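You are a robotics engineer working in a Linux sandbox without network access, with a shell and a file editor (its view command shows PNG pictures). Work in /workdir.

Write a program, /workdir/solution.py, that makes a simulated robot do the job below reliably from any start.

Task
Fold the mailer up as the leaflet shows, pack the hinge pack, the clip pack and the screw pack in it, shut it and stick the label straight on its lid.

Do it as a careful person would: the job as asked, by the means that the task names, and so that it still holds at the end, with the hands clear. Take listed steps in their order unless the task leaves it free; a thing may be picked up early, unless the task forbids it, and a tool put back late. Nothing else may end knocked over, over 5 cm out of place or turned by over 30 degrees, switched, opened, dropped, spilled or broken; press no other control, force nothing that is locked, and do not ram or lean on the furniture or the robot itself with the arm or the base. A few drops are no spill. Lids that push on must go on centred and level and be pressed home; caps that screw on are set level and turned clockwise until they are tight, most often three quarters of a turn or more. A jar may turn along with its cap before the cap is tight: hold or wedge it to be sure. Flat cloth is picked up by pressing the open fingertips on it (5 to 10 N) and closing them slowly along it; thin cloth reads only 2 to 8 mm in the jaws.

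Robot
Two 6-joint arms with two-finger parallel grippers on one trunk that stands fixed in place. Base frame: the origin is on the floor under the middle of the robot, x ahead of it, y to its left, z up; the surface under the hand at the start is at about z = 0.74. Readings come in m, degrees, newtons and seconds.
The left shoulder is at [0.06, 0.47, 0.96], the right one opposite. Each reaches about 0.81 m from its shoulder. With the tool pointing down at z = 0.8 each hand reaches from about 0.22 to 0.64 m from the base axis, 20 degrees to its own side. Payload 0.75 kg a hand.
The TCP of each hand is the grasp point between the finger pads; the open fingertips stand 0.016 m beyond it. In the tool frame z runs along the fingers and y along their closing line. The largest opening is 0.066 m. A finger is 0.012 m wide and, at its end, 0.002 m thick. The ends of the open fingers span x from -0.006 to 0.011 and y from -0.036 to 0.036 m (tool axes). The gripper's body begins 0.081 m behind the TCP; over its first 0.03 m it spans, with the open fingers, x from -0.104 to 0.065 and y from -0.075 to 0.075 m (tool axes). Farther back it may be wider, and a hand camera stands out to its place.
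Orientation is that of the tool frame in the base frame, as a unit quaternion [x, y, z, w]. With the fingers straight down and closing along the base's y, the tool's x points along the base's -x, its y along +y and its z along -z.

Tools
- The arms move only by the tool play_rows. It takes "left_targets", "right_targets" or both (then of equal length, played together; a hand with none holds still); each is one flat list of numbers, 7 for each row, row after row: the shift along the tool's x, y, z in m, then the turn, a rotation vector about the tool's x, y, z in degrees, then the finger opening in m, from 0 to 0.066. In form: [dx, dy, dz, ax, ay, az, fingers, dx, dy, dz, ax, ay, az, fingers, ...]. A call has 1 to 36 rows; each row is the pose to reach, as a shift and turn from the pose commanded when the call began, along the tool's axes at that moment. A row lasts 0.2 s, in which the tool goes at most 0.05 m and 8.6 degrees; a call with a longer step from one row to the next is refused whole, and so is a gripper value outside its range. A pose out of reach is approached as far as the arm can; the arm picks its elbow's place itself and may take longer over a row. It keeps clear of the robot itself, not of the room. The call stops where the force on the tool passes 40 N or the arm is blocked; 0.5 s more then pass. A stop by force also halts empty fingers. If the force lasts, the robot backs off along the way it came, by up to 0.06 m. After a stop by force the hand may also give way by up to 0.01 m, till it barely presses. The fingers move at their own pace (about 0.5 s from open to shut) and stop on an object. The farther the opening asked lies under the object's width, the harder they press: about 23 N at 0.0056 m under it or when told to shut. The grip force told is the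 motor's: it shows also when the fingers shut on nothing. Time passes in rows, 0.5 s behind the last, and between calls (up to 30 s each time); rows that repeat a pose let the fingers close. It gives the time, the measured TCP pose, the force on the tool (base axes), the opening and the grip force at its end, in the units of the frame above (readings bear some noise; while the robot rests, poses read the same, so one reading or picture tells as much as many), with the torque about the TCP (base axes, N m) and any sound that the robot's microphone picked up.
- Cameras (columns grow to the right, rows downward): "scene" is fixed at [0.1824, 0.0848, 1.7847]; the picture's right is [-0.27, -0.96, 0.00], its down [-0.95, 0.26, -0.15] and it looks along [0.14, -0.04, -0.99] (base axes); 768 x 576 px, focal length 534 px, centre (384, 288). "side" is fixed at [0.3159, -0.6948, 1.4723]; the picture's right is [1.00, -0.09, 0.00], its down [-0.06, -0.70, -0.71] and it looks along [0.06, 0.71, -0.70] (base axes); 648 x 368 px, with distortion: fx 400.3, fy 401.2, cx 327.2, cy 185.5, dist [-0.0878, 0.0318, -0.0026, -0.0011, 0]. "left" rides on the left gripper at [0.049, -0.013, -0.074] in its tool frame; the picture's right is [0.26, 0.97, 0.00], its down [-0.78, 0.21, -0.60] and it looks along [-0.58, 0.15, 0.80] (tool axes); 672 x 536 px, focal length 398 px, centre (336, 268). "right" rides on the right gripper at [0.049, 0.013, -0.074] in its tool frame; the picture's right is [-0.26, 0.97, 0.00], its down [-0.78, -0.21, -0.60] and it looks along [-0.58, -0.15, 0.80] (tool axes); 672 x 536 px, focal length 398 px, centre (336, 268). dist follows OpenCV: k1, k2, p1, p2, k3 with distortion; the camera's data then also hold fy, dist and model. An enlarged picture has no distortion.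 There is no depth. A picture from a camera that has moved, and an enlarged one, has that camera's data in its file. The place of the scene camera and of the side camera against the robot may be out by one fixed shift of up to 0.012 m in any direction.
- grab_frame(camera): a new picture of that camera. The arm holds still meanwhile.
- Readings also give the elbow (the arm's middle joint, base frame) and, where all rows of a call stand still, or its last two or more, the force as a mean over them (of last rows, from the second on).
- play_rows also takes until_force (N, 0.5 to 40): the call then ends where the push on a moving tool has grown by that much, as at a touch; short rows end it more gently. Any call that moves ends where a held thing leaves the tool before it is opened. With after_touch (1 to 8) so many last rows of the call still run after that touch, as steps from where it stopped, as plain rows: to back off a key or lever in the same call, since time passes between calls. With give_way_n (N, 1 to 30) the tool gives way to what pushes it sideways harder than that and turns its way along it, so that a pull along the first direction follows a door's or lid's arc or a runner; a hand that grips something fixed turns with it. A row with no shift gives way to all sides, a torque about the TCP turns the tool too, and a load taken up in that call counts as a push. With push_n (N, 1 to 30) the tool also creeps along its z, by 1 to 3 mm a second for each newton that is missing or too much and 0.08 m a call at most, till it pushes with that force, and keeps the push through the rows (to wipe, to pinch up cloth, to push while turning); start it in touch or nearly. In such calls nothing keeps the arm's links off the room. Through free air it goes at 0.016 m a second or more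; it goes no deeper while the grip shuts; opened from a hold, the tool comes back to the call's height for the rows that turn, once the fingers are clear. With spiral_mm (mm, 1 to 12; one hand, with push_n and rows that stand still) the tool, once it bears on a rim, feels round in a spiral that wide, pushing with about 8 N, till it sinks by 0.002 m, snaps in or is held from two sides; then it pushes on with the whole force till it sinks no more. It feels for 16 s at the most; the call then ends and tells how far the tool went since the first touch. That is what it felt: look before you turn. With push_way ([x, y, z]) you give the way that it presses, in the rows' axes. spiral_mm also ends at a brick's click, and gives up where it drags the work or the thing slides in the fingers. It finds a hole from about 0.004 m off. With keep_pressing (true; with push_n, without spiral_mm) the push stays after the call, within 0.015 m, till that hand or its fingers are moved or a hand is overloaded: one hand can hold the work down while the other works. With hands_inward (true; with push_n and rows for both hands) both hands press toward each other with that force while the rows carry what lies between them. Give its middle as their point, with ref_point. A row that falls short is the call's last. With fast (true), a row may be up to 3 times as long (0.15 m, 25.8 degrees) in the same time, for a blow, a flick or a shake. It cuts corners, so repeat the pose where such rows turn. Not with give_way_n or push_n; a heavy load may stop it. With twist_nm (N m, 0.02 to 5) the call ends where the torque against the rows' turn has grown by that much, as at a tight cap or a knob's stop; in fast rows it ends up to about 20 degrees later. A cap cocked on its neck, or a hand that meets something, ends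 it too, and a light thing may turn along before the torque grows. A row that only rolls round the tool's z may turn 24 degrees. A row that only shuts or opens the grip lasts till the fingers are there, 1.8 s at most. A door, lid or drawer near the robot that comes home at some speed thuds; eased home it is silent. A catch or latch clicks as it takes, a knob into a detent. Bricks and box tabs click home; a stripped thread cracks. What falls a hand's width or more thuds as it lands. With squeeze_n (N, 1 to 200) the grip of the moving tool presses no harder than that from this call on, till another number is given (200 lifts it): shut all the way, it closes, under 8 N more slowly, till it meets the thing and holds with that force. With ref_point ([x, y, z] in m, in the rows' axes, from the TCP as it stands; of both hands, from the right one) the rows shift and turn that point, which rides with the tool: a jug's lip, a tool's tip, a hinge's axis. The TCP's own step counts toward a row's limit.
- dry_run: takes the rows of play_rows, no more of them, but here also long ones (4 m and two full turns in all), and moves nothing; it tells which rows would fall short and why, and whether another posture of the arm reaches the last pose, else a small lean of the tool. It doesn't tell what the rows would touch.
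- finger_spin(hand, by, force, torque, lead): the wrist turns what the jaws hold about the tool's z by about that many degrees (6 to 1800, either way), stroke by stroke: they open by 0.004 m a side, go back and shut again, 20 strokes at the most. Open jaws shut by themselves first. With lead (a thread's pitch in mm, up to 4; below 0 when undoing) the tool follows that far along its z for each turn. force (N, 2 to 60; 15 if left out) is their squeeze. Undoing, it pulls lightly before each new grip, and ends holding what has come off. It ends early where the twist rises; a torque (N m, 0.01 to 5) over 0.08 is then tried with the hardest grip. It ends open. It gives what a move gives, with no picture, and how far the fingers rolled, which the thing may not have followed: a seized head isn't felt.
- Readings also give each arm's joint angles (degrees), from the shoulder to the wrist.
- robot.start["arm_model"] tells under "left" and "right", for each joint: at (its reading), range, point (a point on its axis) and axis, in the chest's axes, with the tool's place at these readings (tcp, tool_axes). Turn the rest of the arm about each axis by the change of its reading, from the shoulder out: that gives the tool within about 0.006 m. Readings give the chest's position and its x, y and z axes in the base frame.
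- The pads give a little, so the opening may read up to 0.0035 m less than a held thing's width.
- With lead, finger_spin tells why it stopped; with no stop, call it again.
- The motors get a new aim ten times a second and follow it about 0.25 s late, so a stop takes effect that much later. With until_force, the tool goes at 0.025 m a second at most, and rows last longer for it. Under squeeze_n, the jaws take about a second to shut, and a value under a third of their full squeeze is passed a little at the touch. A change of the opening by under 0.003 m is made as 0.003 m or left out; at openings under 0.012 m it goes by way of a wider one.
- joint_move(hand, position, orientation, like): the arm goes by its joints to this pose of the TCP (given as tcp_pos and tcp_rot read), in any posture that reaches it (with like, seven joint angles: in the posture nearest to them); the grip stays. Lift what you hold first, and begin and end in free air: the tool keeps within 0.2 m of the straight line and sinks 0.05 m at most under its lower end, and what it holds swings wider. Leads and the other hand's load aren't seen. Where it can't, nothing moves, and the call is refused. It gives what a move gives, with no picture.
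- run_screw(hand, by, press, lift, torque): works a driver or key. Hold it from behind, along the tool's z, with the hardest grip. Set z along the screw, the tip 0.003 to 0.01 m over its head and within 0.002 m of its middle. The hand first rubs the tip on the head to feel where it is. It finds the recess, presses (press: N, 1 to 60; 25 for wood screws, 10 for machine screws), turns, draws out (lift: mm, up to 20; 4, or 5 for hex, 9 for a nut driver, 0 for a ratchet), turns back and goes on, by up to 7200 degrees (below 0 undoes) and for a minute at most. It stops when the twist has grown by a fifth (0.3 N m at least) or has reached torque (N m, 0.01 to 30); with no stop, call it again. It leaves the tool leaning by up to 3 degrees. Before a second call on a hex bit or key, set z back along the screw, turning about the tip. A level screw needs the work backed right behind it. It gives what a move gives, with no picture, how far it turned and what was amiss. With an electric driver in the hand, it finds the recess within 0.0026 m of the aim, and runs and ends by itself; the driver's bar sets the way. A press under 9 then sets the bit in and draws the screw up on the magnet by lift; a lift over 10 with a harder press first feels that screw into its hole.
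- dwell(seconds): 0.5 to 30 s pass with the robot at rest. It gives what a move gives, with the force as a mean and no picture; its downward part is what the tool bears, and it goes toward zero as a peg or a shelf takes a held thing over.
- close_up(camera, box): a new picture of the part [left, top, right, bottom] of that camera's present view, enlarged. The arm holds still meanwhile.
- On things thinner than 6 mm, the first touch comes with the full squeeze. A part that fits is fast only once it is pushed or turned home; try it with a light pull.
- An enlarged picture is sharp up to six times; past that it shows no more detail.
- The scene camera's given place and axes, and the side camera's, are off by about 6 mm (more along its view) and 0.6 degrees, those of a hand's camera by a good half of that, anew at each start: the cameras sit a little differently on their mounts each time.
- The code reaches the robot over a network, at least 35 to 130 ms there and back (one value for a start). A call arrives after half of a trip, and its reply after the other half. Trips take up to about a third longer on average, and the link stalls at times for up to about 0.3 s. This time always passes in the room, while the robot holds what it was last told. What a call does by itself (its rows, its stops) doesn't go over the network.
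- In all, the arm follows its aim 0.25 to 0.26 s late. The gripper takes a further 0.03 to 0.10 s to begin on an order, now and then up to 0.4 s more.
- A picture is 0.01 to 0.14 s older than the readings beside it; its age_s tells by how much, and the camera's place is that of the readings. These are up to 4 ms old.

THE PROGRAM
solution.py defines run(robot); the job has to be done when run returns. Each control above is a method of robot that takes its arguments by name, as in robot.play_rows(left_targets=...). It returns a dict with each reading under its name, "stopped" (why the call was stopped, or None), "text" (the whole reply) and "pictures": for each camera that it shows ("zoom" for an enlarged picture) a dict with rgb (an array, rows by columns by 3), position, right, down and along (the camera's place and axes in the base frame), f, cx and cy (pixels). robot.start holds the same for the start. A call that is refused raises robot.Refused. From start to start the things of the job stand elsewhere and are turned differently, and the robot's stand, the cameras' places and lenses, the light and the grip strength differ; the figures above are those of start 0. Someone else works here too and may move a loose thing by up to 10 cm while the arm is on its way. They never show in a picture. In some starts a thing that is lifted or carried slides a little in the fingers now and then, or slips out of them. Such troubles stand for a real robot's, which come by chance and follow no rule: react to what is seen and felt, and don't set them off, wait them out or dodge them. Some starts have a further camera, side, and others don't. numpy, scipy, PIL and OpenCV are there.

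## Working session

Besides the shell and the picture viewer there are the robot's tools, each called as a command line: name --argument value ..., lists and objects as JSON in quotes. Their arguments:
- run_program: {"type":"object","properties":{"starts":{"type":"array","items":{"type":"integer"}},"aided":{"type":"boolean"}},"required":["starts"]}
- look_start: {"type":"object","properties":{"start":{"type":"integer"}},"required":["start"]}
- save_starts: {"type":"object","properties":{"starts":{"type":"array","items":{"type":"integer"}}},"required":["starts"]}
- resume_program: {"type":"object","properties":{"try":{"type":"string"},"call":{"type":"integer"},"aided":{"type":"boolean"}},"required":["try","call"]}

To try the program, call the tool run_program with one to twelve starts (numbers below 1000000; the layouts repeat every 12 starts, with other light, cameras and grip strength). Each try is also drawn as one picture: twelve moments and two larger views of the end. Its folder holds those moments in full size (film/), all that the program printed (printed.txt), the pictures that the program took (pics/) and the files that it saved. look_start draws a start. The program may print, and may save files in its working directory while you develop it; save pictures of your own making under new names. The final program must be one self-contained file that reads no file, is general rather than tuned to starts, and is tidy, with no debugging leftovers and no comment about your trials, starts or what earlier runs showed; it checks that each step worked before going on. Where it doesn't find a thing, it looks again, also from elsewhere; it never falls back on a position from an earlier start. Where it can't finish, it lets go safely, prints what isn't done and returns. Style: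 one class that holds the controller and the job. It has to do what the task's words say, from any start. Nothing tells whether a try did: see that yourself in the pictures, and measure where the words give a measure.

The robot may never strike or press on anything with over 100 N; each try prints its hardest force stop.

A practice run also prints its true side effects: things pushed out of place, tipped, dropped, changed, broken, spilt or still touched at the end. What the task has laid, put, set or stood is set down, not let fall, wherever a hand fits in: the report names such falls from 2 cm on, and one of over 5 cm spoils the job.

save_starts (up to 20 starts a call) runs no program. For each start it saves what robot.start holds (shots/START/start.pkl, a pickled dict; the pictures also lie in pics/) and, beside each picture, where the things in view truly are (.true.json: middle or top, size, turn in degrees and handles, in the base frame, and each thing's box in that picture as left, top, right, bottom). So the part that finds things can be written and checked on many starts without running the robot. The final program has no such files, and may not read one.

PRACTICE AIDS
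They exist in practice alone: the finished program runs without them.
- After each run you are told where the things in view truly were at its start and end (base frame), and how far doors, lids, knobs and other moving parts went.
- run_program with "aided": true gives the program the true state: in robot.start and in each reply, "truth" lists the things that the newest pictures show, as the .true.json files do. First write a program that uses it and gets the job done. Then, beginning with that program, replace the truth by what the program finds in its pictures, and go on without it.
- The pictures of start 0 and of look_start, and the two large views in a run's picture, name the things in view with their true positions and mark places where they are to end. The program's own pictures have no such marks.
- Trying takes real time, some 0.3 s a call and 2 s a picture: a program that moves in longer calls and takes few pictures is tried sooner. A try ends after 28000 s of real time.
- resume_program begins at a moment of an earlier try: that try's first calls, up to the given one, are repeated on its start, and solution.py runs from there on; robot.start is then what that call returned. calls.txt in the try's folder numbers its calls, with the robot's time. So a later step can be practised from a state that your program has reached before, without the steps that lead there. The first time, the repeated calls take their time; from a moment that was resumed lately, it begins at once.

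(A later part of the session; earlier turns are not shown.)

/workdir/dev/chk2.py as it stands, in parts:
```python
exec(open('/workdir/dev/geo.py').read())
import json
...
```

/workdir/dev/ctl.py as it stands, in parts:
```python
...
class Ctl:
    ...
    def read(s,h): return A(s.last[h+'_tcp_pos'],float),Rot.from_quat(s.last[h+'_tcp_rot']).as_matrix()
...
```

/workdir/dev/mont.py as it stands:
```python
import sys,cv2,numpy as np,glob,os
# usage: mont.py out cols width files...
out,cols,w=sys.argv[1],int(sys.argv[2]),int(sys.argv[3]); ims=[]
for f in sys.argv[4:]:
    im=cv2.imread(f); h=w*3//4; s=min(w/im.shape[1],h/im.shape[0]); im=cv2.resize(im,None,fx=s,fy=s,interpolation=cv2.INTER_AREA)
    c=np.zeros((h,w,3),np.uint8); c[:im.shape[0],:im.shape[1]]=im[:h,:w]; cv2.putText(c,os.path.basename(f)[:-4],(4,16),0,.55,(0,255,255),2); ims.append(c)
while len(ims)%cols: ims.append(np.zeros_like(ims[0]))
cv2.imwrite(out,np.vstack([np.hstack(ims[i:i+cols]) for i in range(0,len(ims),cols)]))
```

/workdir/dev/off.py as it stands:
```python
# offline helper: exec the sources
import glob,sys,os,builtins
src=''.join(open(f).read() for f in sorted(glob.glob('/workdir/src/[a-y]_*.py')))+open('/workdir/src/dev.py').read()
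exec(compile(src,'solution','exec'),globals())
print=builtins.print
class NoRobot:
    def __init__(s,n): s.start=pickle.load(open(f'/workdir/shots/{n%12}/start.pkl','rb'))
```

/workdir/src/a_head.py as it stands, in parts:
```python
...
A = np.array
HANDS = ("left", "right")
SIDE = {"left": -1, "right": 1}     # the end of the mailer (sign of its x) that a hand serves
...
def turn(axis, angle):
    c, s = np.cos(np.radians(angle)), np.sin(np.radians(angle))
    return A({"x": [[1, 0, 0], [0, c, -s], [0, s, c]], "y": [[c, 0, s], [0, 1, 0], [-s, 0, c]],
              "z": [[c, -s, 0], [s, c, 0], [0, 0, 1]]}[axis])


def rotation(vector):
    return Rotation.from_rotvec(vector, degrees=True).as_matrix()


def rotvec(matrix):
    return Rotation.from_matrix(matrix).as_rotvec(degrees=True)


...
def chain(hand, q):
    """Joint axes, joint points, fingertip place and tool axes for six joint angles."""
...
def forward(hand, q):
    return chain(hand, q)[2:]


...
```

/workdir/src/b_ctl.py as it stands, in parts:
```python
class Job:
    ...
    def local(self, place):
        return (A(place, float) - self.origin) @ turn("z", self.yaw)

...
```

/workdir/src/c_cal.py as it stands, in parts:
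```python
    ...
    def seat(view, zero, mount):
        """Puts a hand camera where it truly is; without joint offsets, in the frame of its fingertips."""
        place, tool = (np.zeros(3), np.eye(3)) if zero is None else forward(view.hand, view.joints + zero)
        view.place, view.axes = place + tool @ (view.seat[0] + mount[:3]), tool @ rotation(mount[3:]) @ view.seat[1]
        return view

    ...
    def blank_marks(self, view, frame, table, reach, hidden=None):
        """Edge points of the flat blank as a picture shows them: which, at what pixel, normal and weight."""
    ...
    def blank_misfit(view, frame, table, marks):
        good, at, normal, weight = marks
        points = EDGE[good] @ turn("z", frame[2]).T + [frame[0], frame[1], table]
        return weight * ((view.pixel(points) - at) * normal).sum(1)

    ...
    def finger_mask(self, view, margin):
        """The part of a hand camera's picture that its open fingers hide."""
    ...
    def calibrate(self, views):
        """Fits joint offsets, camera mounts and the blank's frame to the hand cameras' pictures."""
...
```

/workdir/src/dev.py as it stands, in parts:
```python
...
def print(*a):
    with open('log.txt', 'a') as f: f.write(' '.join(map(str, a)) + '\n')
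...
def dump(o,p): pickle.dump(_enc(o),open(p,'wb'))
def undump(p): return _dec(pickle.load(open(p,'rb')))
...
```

```bash
cd /workdir; cat > dev/calan.py <<'E'
exec(open('/workdir/dev/geo.py').read())
# per view: camera pose relative to the blank by edges alone, then look at which arm model explains it
sets=[]
for f in ['017_start0/views1','017_start0/views2','017_start4/views1','017_start4/views2','012_start2/views','012_start7/views','012_start0/views']:
    d=undump(f'runs/{f}.pkl'); j=Job(NoRobot(0))
    if len(d)==4 and isinstance(d[0],list): views,j.origin,j.yaw,T=d
    else: v,views,(j.origin,j.yaw),T=d
    j.calibrate(views); hid={h:j.finger_mask([v for v in views if v.hand==h][0],7) for h in HANDS}
    fr=A([*j.origin[:2],j.yaw]); out=[]
    for v in views:
        j.seat(v,j.zero[v.hand],j.mount[v.hand]); p0,a0=v.place.copy(),v.axes.copy(); x=np.zeros(6)
        def g(x):
            v.place,v.axes=p0+x[:3],rotation(x[3:])@a0; return np.r_[j.blank_misfit(v,fr,j.table,m),x/[8,8,8,2,2,2]]
        for reach in (10,5,3):
            m=j.blank_marks(v,fr,j.table,reach,hid[v.hand]); r=least_squares(g,x,loss='cauchy',f_scale=.7); x=r.x; g(x)
        out.append(dict(h=v.hand,q=v.joints,seat=v.seat,p=j.local(v.place),a=turn('z',-j.yaw)@v.axes,info=r.jac.T@r.jac,F=turn('z',-j.yaw),res=np.median(abs(r.fun[:-6]))))
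    m=T['mailer']; tr=A(m['centre'])*1000
    ps={n:A(t['centre']) for n,t in T.items()}
    sets.append(dict(name=f,views=out,mount=j.mount,zero=j.zero,frame=fr,true=[tr[0],tr[1],m['yaw']]))
    print(f,fr,tr,m['yaw'],np.round([o['res'] for o in out],2))
pickle.dump(sets,open('tmp/calsets.pkl','wb'))
E
python3 dev/calan.py
cat > dev/calan2.py <<'E'
exec(open('/workdir/dev/geo.py').read())
sets=pickle.load(open('tmp/calsets.pkl','rb'))
def loads(hand,q):
    axes, points, tip, tool = chain(hand, q); shoulder, elbow, wrist = points[1:4]
    masses = [(1, 0.8, shoulder + 0.7 * (elbow - shoulder)), (2, 0.55, elbow + 0.6 * (wrist - elbow)),(4, 0.15, wrist + 45 * tool[:, 2]), (5, 0.59, wrist + tool @ A([-27, 0, 111]))]
    load = np.zeros(6)
    for last, mass, centre in masses: load[:last + 1] += (axes * np.cross(centre - points, [0, 0, -0.00981 * mass])).sum(1)[:last + 1]
    return load
def fit(S,model,nx,sx,show=False,own=False):
    V=[v for s in S for v in s['views']]
    for v in V: v['load']=loads(v['h'],v['q']); v['W']=np.linalg.cholesky(np.linalg.inv(np.linalg.inv(v['info'])*4+np.diag([.15]*3+[.04]*3)**2)).T
    def f(x,raw=False):
        R=[]
        for i,s in enumerate(S):
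            fr=x[24+2*nx+4*i:28+2*nx+4*i]+[*s['true'],740]; F=turn('z',-fr[2]); R.append((fr-[*s['true'],740])/[.4,.4,.4,.1]) if not raw else 0
            for v in s['views']:
                k=HANDS.index(v['h']); z=x[12*k:12*k+6]; m=x[12*k+6:12*k+12]+s['mount'][v['h']]
                p,T=forward(v['h'],v['q']+z+model(v,x[24+nx*k*own:][:nx])); c=F@(p+T@(v['seat'][0]+m[:3])-fr[[0,1,3]]); a=F@T@rotation(m[3:])@v['seat'][1]
                e=np.r_[v['F'].T@(c-v['p']),v['F'].T@rotvec(a@v['a'].T)]; R.append(e if raw else v['W']@e)
        if raw: return A(R)
        return np.concatenate(R+[x[:24]/([3]*6+[1,1,1,.3,.3,.3]+[3]*6+[1,1,1,.3,.3,.3]),x[24:24+2*nx]/np.r_[sx,sx]])
    r=least_squares(f,np.zeros(24+2*nx+4*len(S)),loss='soft_l1'); x=r.x
    print('  ',S[0]['name'][4:10],'cost %.0f'%r.cost,'rms',np.sqrt((f(x,True)**2).mean(0)),'z',x[:6],x[12:18],'par',x[24:24+nx*(1+own)])
    if show: print(np.c_[f(x,True),A([v['q'] for v in V]).round()])
G=[[sets[0],sets[1],sets[6]],[sets[2],sets[3]],[sets[4]],[sets[5]]]
for name,model,nx,sx in [('const',lambda v,p:0,0,[]),('load',lambda v,p:np.r_[0,p]*v['load'],5,[.5,.5,2,2,5]),('sign',lambda v,p:np.r_[0,0,0,p]*np.tanh(v['load']/.03),3,[1,1,1]),('gain',lambda v,p:p*(v['q']-[45,25,90,20,50,0])/100,6,[2]*6)]:
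    print(name)
    for S in G[:2]: fit(S,model,nx,sx,own=True)
E
python3 dev/calan2.py
```

```text
Traceback (most recent call last):
  File "/workdir/dev/calan.py", line 18, in <module>
    ps={n:A(t['centre']) for n,t in T.items()}
            ~^^^^^^^^^^
KeyError: 'centre'
Traceback (most recent call last):
  File "/workdir/dev/calan2.py", line 2, in <module>
    sets=pickle.load(open('tmp/calsets.pkl','rb'))
                     ~~~~^^^^^^^^^^^^^^^^^^^^^^^^
FileNotFoundError: [Errno 2] No such file or directory: 'tmp/calsets.pkl'
```

```bash
cd /workdir; sed -i '/ps={n:A/d' dev/calan.py; python3 dev/calan.py; python3 dev/calan2.py
```

```text
017_start0/views1 [326.27  57.51 -77.66] [317.  55. 741.] -78.0 [0.16 0.14 0.1  0.15 0.27 0.24 0.16 0.15 0.26 0.21 0.11 0.15 0.12 0.11]
017_start0/views2 [327.84  60.45 -78.34] [318.  58. 742.] -79.0 [0.19 0.15 0.1  0.21 0.23 0.19 0.14 0.14 0.27 0.16 0.13 0.14 0.12 0.14]
017_start4/views1 [442.05  46.83 131.41] [445.  52. 741.] 132.0 [0.17 0.26 0.12 0.23 0.31 0.23 0.14 0.2  0.2  0.16 0.21 0.22 0.16 0.19]
017_start4/views2 [442.56  48.36 130.98] [445.  54. 742.] 131.0 [0.12 0.25 0.11 0.23 0.36 0.18 0.13 0.2  0.2  0.17 0.21 0.18 0.19 0.17]
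012_start2/views [368.18  28.42 -59.65] [362.  25. 741.] -60.0 [0.27 0.16 0.2  0.17 0.15 0.24 0.14 0.23 0.86 1.11]
012_start7/views [348.03 -73.44 -92.57] [354. -72. 741.] -92.0 [0.3  0.19 0.17 0.13 0.19 0.19 0.16 0.14 0.14 0.11]
012_start0/views [327.11  57.44 -77.29] [317.  55. 741.] -78.0 [0.27 0.2  0.11 0.09 0.12 0.18 0.16 0.14 0.21 0.19]
const
   start0 cost 174 rms [0.93 1.17 1.24 0.2  0.18 0.13] z [ 0.9  -0.08  0.23 -3.7  -2.   -4.52] [ 0.11  0.01  0.14  0.68 -2.84  0.73] par []
   start4 cost 86 rms [1.24 1.28 1.12 0.24 0.22 0.09] z [-0.38  0.   -0.26  2.35 -0.35 -2.28] [ 0.07  0.32 -0.43 -2.12  1.76  3.01] par []
load
   start0 cost 150 rms [1.03 1.43 1.   0.25 0.13 0.14] z [ 1.1  -0.36  0.52 -3.71 -2.06 -4.42] [ 0.17 -0.9   0.71  0.72 -2.91  0.81] par [ 0.02 -0.05  0.03  0.35 -0.16  0.08 -0.04  0.3   0.34  1.17]
   start4 cost 63 rms [1.31 1.15 1.11 0.19 0.26 0.1 ] z [-0.5   0.13 -1.22  2.26 -0.42 -2.26] [ 0.15  1.03 -0.81 -2.1   1.81  2.99] par [-0.04  0.41 -0.05 -0.17  0.77 -0.08  0.   -0.01 -0.03  0.26]
sign
   start0 cost 172 rms [0.93 1.18 1.22 0.2  0.17 0.13] z [ 0.92 -0.13  0.27 -3.71 -2.01 -4.51] [ 0.11 -0.04  0.17  0.69 -2.84  0.74] par [ 0.01  0.04 -0.    0.02  0.02  0.02]
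   start4 cost 83 rms [1.27 1.33 1.12 0.24 0.24 0.1 ] z [-0.37  0.11 -0.35  2.32 -0.36 -2.31] [ 0.04  0.28 -0.39 -2.12  1.75  3.02] par [-0.09 -0.    0.05 -0.    0.02  0.04]
gain
   start0 cost 149 rms [0.86 1.34 1.09 0.23 0.16 0.14] z [ 1.06 -0.28  0.45 -3.7  -2.07 -4.44] [ 0.15 -0.34  0.65  0.7  -3.    0.75] par [ 0.12  0.01 -0.1   0.04 -0.12  0.01 -0.03  0.02 -0.45 -0.09 -0.19 -0.01]
   start4 cost 57 rms [1.3  1.1  1.05 0.18 0.26 0.13] z [-0.55 -0.18  0.12  2.3  -0.44 -2.33] [ 0.26  0.79 -0.99 -2.11  1.72  3.07] par [ 0.1  -0.38 -0.51 -0.    0.   -0.01 -0.75 -0.65  0.03 -0.05 -0.05 -0.12]
```

```bash
cd /workdir; cat > dev/calan2.py <<'E'
exec(open('/workdir/dev/geo.py').read())
sets=pickle.load(open('tmp/calsets.pkl','rb'))
def fit(S,sx,hard=True,show=False):
    V=[v for s in S for v in s['views']]; sx=A(sx,float)+1e-4; n=len(sx)
    for v in V: v['W']=np.linalg.cholesky(np.linalg.inv(np.linalg.inv(v['info'])*4+np.diag([.15]*3+[.04]*3)**2)).T
    def f(x,raw=False):
        R=[]
        for i,s in enumerate(S):
            d=x[2*n+4*i:2*n+4+4*i]; fr=d+[*s['true'],740]; F=turn('z',-fr[2])
            if not raw: R.append(d/([.3,.3,.3,.1] if hard else [20,20,2,2]))
            for v in s['views']:
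                k=HANDS.index(v['h']); y=x[n*k:n*k+n]; m=y[6:12]+s['mount'][v['h']]; sh=A([60,-470*SIDE[v['h']],960])
                p,T=forward(v['h'],v['q']+y[:6]); B=rotation(y[18:21]); p=sh+B@(p-sh)+y[12:15]+T@y[15:18]; T=B@T@rotation(y[21:24])
                c=F@(p+T@(v['seat'][0]+m[:3])-fr[[0,1,3]]); a=F@T@rotation(m[3:])@v['seat'][1]
                e=np.r_[v['F'].T@(c-v['p']),v['F'].T@rotvec(a@v['a'].T)]; w=v['W']@e; R.append(e if raw else w/(1+(w/3)**2)**.25)
        if raw: return A(R)
        return np.concatenate(R+[x[:2*n]/np.r_[sx,sx]])
    r=least_squares(f,np.zeros(2*n+4*len(S))); x=r.x
    print('  ',S[0]['name'][4:10],'cost %.0f'%r.cost,'rms',np.sqrt((f(x,True)**2).mean(0)),'fr',x[2*n:2*n+4])
    for k in (0,1): print('        ',x[n*k:n*k+n][sx>.001])
    if show: print(np.c_[f(x,True),A([v['q'] for v in V]).round()])
G=[[sets[0],sets[1],sets[6]],[sets[2],sets[3]]]
Z=[3]*6; M=[.6]*3+[.2]*3; O=[0]*3
for name,sx,hard in [('const free',Z+M+O*4,False),('const',Z+M+O*4,True),('shoulder',Z+M+[8]*3+O*3,True),('tool',Z+M+O+[8]*3+O*2,True),('all',Z+M+[8]*6+[2]*6,True)]:
    print(name)
    for S in G: fit(S,sx,hard)
E
python3 dev/calan2.py
```

```text
const free
   start0 cost 144 rms [1.01 1.14 1.06 0.19 0.17 0.14] fr [ 9.57  2.04  0.27 -1.  ]
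         [ 0.76  0.15  0.09 -3.71 -2.   -4.64  0.9   1.59  1.57  0.23 -0.15 -0.14]
         [ 0.07  0.24 -0.11  0.67 -2.85  0.54  2.06 -2.1   1.38 -0.22 -0.34  0.27]
   start4 cost 78 rms [1.34 1.45 1.14 0.26 0.24 0.11] fr [-1.74 -5.34 -0.83  0.53]
         [-0.24 -0.09 -0.22  2.36 -0.35 -2.24  1.35 -0.12  1.26 -0.08 -0.23 -0.02]
         [ 0.1   0.16 -0.2  -2.14  1.73  3.16  0.04  1.35  0.66  0.19 -0.03 -0.11]
const
   start0 cost 450 rms [2.39 1.78 1.49 0.27 0.37 0.23] fr [1.8  0.35 0.1  0.09]
         [ 1.46 -0.35  0.7  -3.73 -1.99 -4.03  0.64  0.19  1.33  0.13 -0.2  -0.01]
         [ 0.55 -0.35  0.83  0.66 -2.94  1.01  3.04 -1.22 -0.05 -0.29 -0.47  0.23]
   start4 cost 163 rms [1.69 1.28 1.25 0.2  0.31 0.11] fr [-0.3  -1.03 -0.41 -0.04]
         [-0.61 -0.14  0.04  2.32 -0.39 -2.18  1.72 -0.31  0.42 -0.06 -0.22 -0.  ]
         [ 0.21  0.6  -0.9  -2.08  1.81  2.84 -0.6   0.68  1.7   0.21 -0.01 -0.07]
shoulder
   start0 cost 144 rms [0.97 1.13 1.03 0.19 0.17 0.14] fr [-0.08 -0.05 -0.1   0.04]
         [ 1.19  0.11  0.1  -3.71 -2.01 -4.6   0.81  1.53  1.69  0.23 -0.15 -0.14 -6.63  0.15  0.94]
         [ -0.25   0.25  -0.14   0.68  -2.86   0.57   1.96  -2.12   1.48  -0.23  -0.33   0.27 -12.77  -1.     1.16]
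   start4 cost 66 rms [1.33 1.25 1.12 0.21 0.25 0.11] fr [-0.01  0.12 -0.37 -0.03]
         [-0.8   0.19 -0.36  2.33 -0.36 -2.32  1.49  0.01  1.05 -0.09 -0.21 -0.03 -2.62  1.56  1.15]
         [ 0.55 -0.1   0.   -2.15  1.74  3.17  0.1   1.38  0.33  0.18 -0.04 -0.11  6.21  3.1  -2.24]
tool
   start0 cost 427 rms [2.49 1.76 1.54 0.26 0.37 0.24] fr [1.78 0.28 0.09 0.08]
         [ 1.45 -0.39  0.74 -3.72 -2.   -4.02  0.    0.    0.01  0.14 -0.25  0.02  0.8   0.33  1.8 ]
         [ 0.54 -0.32  0.8   0.66 -2.92  1.19  0.02 -0.01  0.   -0.33 -0.55  0.01  3.65 -1.77  0.1 ]
   start4 cost 150 rms [1.67 1.22 1.27 0.2  0.3  0.1 ] fr [-0.29 -0.98 -0.41 -0.04]
         [-0.62 -0.14  0.05  2.32 -0.39 -2.17  0.01 -0.    0.   -0.07 -0.27  0.01  2.05 -0.31  0.56]
         [ 0.21  0.52 -0.83 -2.09  1.8   2.78 -0.    0.    0.01  0.23 -0.03  0.01 -0.56  0.86  2.34]
all
   start0 cost 102 rms [0.91 0.91 1.16 0.16 0.19 0.12] fr [-0.09 -0.04 -0.1   0.03]
         [ 1.05 -0.2   0.3  -3.64 -2.   -3.03  0.01  0.03  0.01  0.    0.    0.01 -5.88 -0.14  0.72  0.67  1.4   2.21  0.23 -0.08 -0.22  0.32 -0.26  1.34]
         [ -0.14   0.27  -0.15   0.67  -2.85   0.54   0.01  -0.02   0.01   0.02   0.02   0.01 -12.84  -0.9    1.54   1.77  -2.28   1.74  -0.01   0.01  -0.12  -0.29  -0.42   0.25]
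   start4 cost 42 rms [1.12 0.99 0.86 0.16 0.21 0.11] fr [-0.01  0.13 -0.36 -0.03]
         [-0.59  0.06 -0.17  2.42 -0.35 -1.46  0.01 -0.01  0.    0.    0.    0.01 -1.25  1.41  0.13  1.39 -0.19  0.55  0.13 -0.28  0.04 -0.05 -0.28  0.65]
         [ 0.6  -0.16 -0.01 -2.17  1.74  2.1   0.    0.01  0.    0.01 -0.    0.01  6.2   3.04 -1.88 -0.04  1.34  0.44 -0.03  0.11 -0.06  0.24 -0.04  0.93]
```

```bash
cd /workdir && ls -la . src dev && cat b.sh lr.sh && wc -l src/*
```

```text
.:
total 96
drwxr-xr-x 10 agent agent  4096 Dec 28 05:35 .
drwxr-xr-x 22 root  root   4096 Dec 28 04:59 ..
drwxr-xr-x  2 agent agent  4096 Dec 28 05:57 __pycache__
-rwxr-xr-x  1 agent agent   117 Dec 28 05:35 b.sh
drwxr-xr-x  2 agent agent  4096 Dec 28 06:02 dev
-rwxr-xr-x  1 agent agent   308 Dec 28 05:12 lr.sh
-rwxr-xr-x  1 agent agent    58 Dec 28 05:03 mk.sh
drwxr-xr-x  2 agent agent  4096 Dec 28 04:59 pics
drwxr-xr-x 30 agent agent  4096 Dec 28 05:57 runs
drwxr-xr-x 14 agent agent  4096 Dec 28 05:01 shots
-rw-r--r--  1 agent agent 40548 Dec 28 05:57 solution.py
drwxr-xr-x  2 agent agent  4096 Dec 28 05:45 src
drwxr-xr-x  3 agent agent  4096 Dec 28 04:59 start0
drwxr-xr-x  2 agent agent  4096 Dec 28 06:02 tmp

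dev:
total 104
drwxr-xr-x  2 agent agent 4096 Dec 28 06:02 .
drwxr-xr-x 10 agent agent 4096 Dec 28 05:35 ..
-rw-r--r--  1 agent agent 3799 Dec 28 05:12 base.py
-rw-r--r--  1 agent agent  150 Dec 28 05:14 cal11.py
-rw-r--r--  1 agent agent 1431 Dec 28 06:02 calan.py
-rw-r--r--  1 agent agent 1715 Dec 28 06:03 calan2.py
-rw-r--r--  1 agent agent  539 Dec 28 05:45 chk1.py
-rw-r--r--  1 agent agent 1071 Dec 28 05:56 chk2.py
-rw-r--r--  1 agent agent 6672 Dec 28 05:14 ctl.py
-rw-r--r--  1 agent agent 2863 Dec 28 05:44 design_survey.py
-rw-r--r--  1 agent agent 1024 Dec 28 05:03 e1.py
-rw-r--r--  1 agent agent 1267 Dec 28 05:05 e2.py
-rw-r--r--  1 agent agent  897 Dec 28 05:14 e3.py
-rw-r--r--  1 agent agent 1553 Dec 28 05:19 e4.py
-rw-r--r--  1 agent agent 1056 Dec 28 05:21 e5.py
-rw-r--r--  1 agent agent  402 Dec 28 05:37 e6.py
-rw-r--r--  1 agent agent  510 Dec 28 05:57 e7.py
-rw-r--r--  1 agent agent  334 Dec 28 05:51 e8.py
-rw-r--r--  1 agent agent 1296 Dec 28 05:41 fing.py
-rw-r--r--  1 agent agent 4206 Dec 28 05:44 geo.py
-rw-r--r--  1 agent agent 1922 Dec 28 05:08 kin.py
-rw-r--r--  1 agent agent  592 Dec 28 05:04 mont.py
-rw-r--r--  1 agent agent  353 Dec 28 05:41 off.py
-rw-r--r--  1 agent agent 3609 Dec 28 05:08 vis.py

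src:
total 52
drwxr-xr-x  2 agent agent  4096 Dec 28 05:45 .
drwxr-xr-x 10 agent agent  4096 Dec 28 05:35 ..
-rw-r--r--  1 agent agent 12252 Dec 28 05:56 a_head.py
-rw-r--r--  1 agent agent  7686 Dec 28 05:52 b_ctl.py
-rw-r--r--  1 agent agent 11041 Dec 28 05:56 c_cal.py
-rw-r--r--  1 agent agent  5391 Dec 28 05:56 d_place.py
-rw-r--r--  1 agent agent  3668 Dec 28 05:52 dev.py
#!/bin/bash
cd /workdir; cat src/[a-y]_*.py src/dev.py $1 > solution.py; python3 -m py_compile solution.py; date +%T
#!/bin/bash
# last run: print, and montage of snaps.  usage: lr.sh cols width [glob]
cd /workdir; D=$(ls -d runs/* | sort -V | tail -1); date +%T; echo $D
cat $D/log.txt 2>/dev/null | tail -${N:-70}
if [ -n "$1" ]; then python3 dev/mont.py tmp/a.png $1 $2 $(cd $D; ls ${3:-s[0-9]*.png} | sed "s#^#$D/#"); fi
  242 src/a_head.py
  153 src/b_ctl.py
  193 src/c_cal.py
   92 src/d_place.py
   67 src/dev.py
  747 total
```

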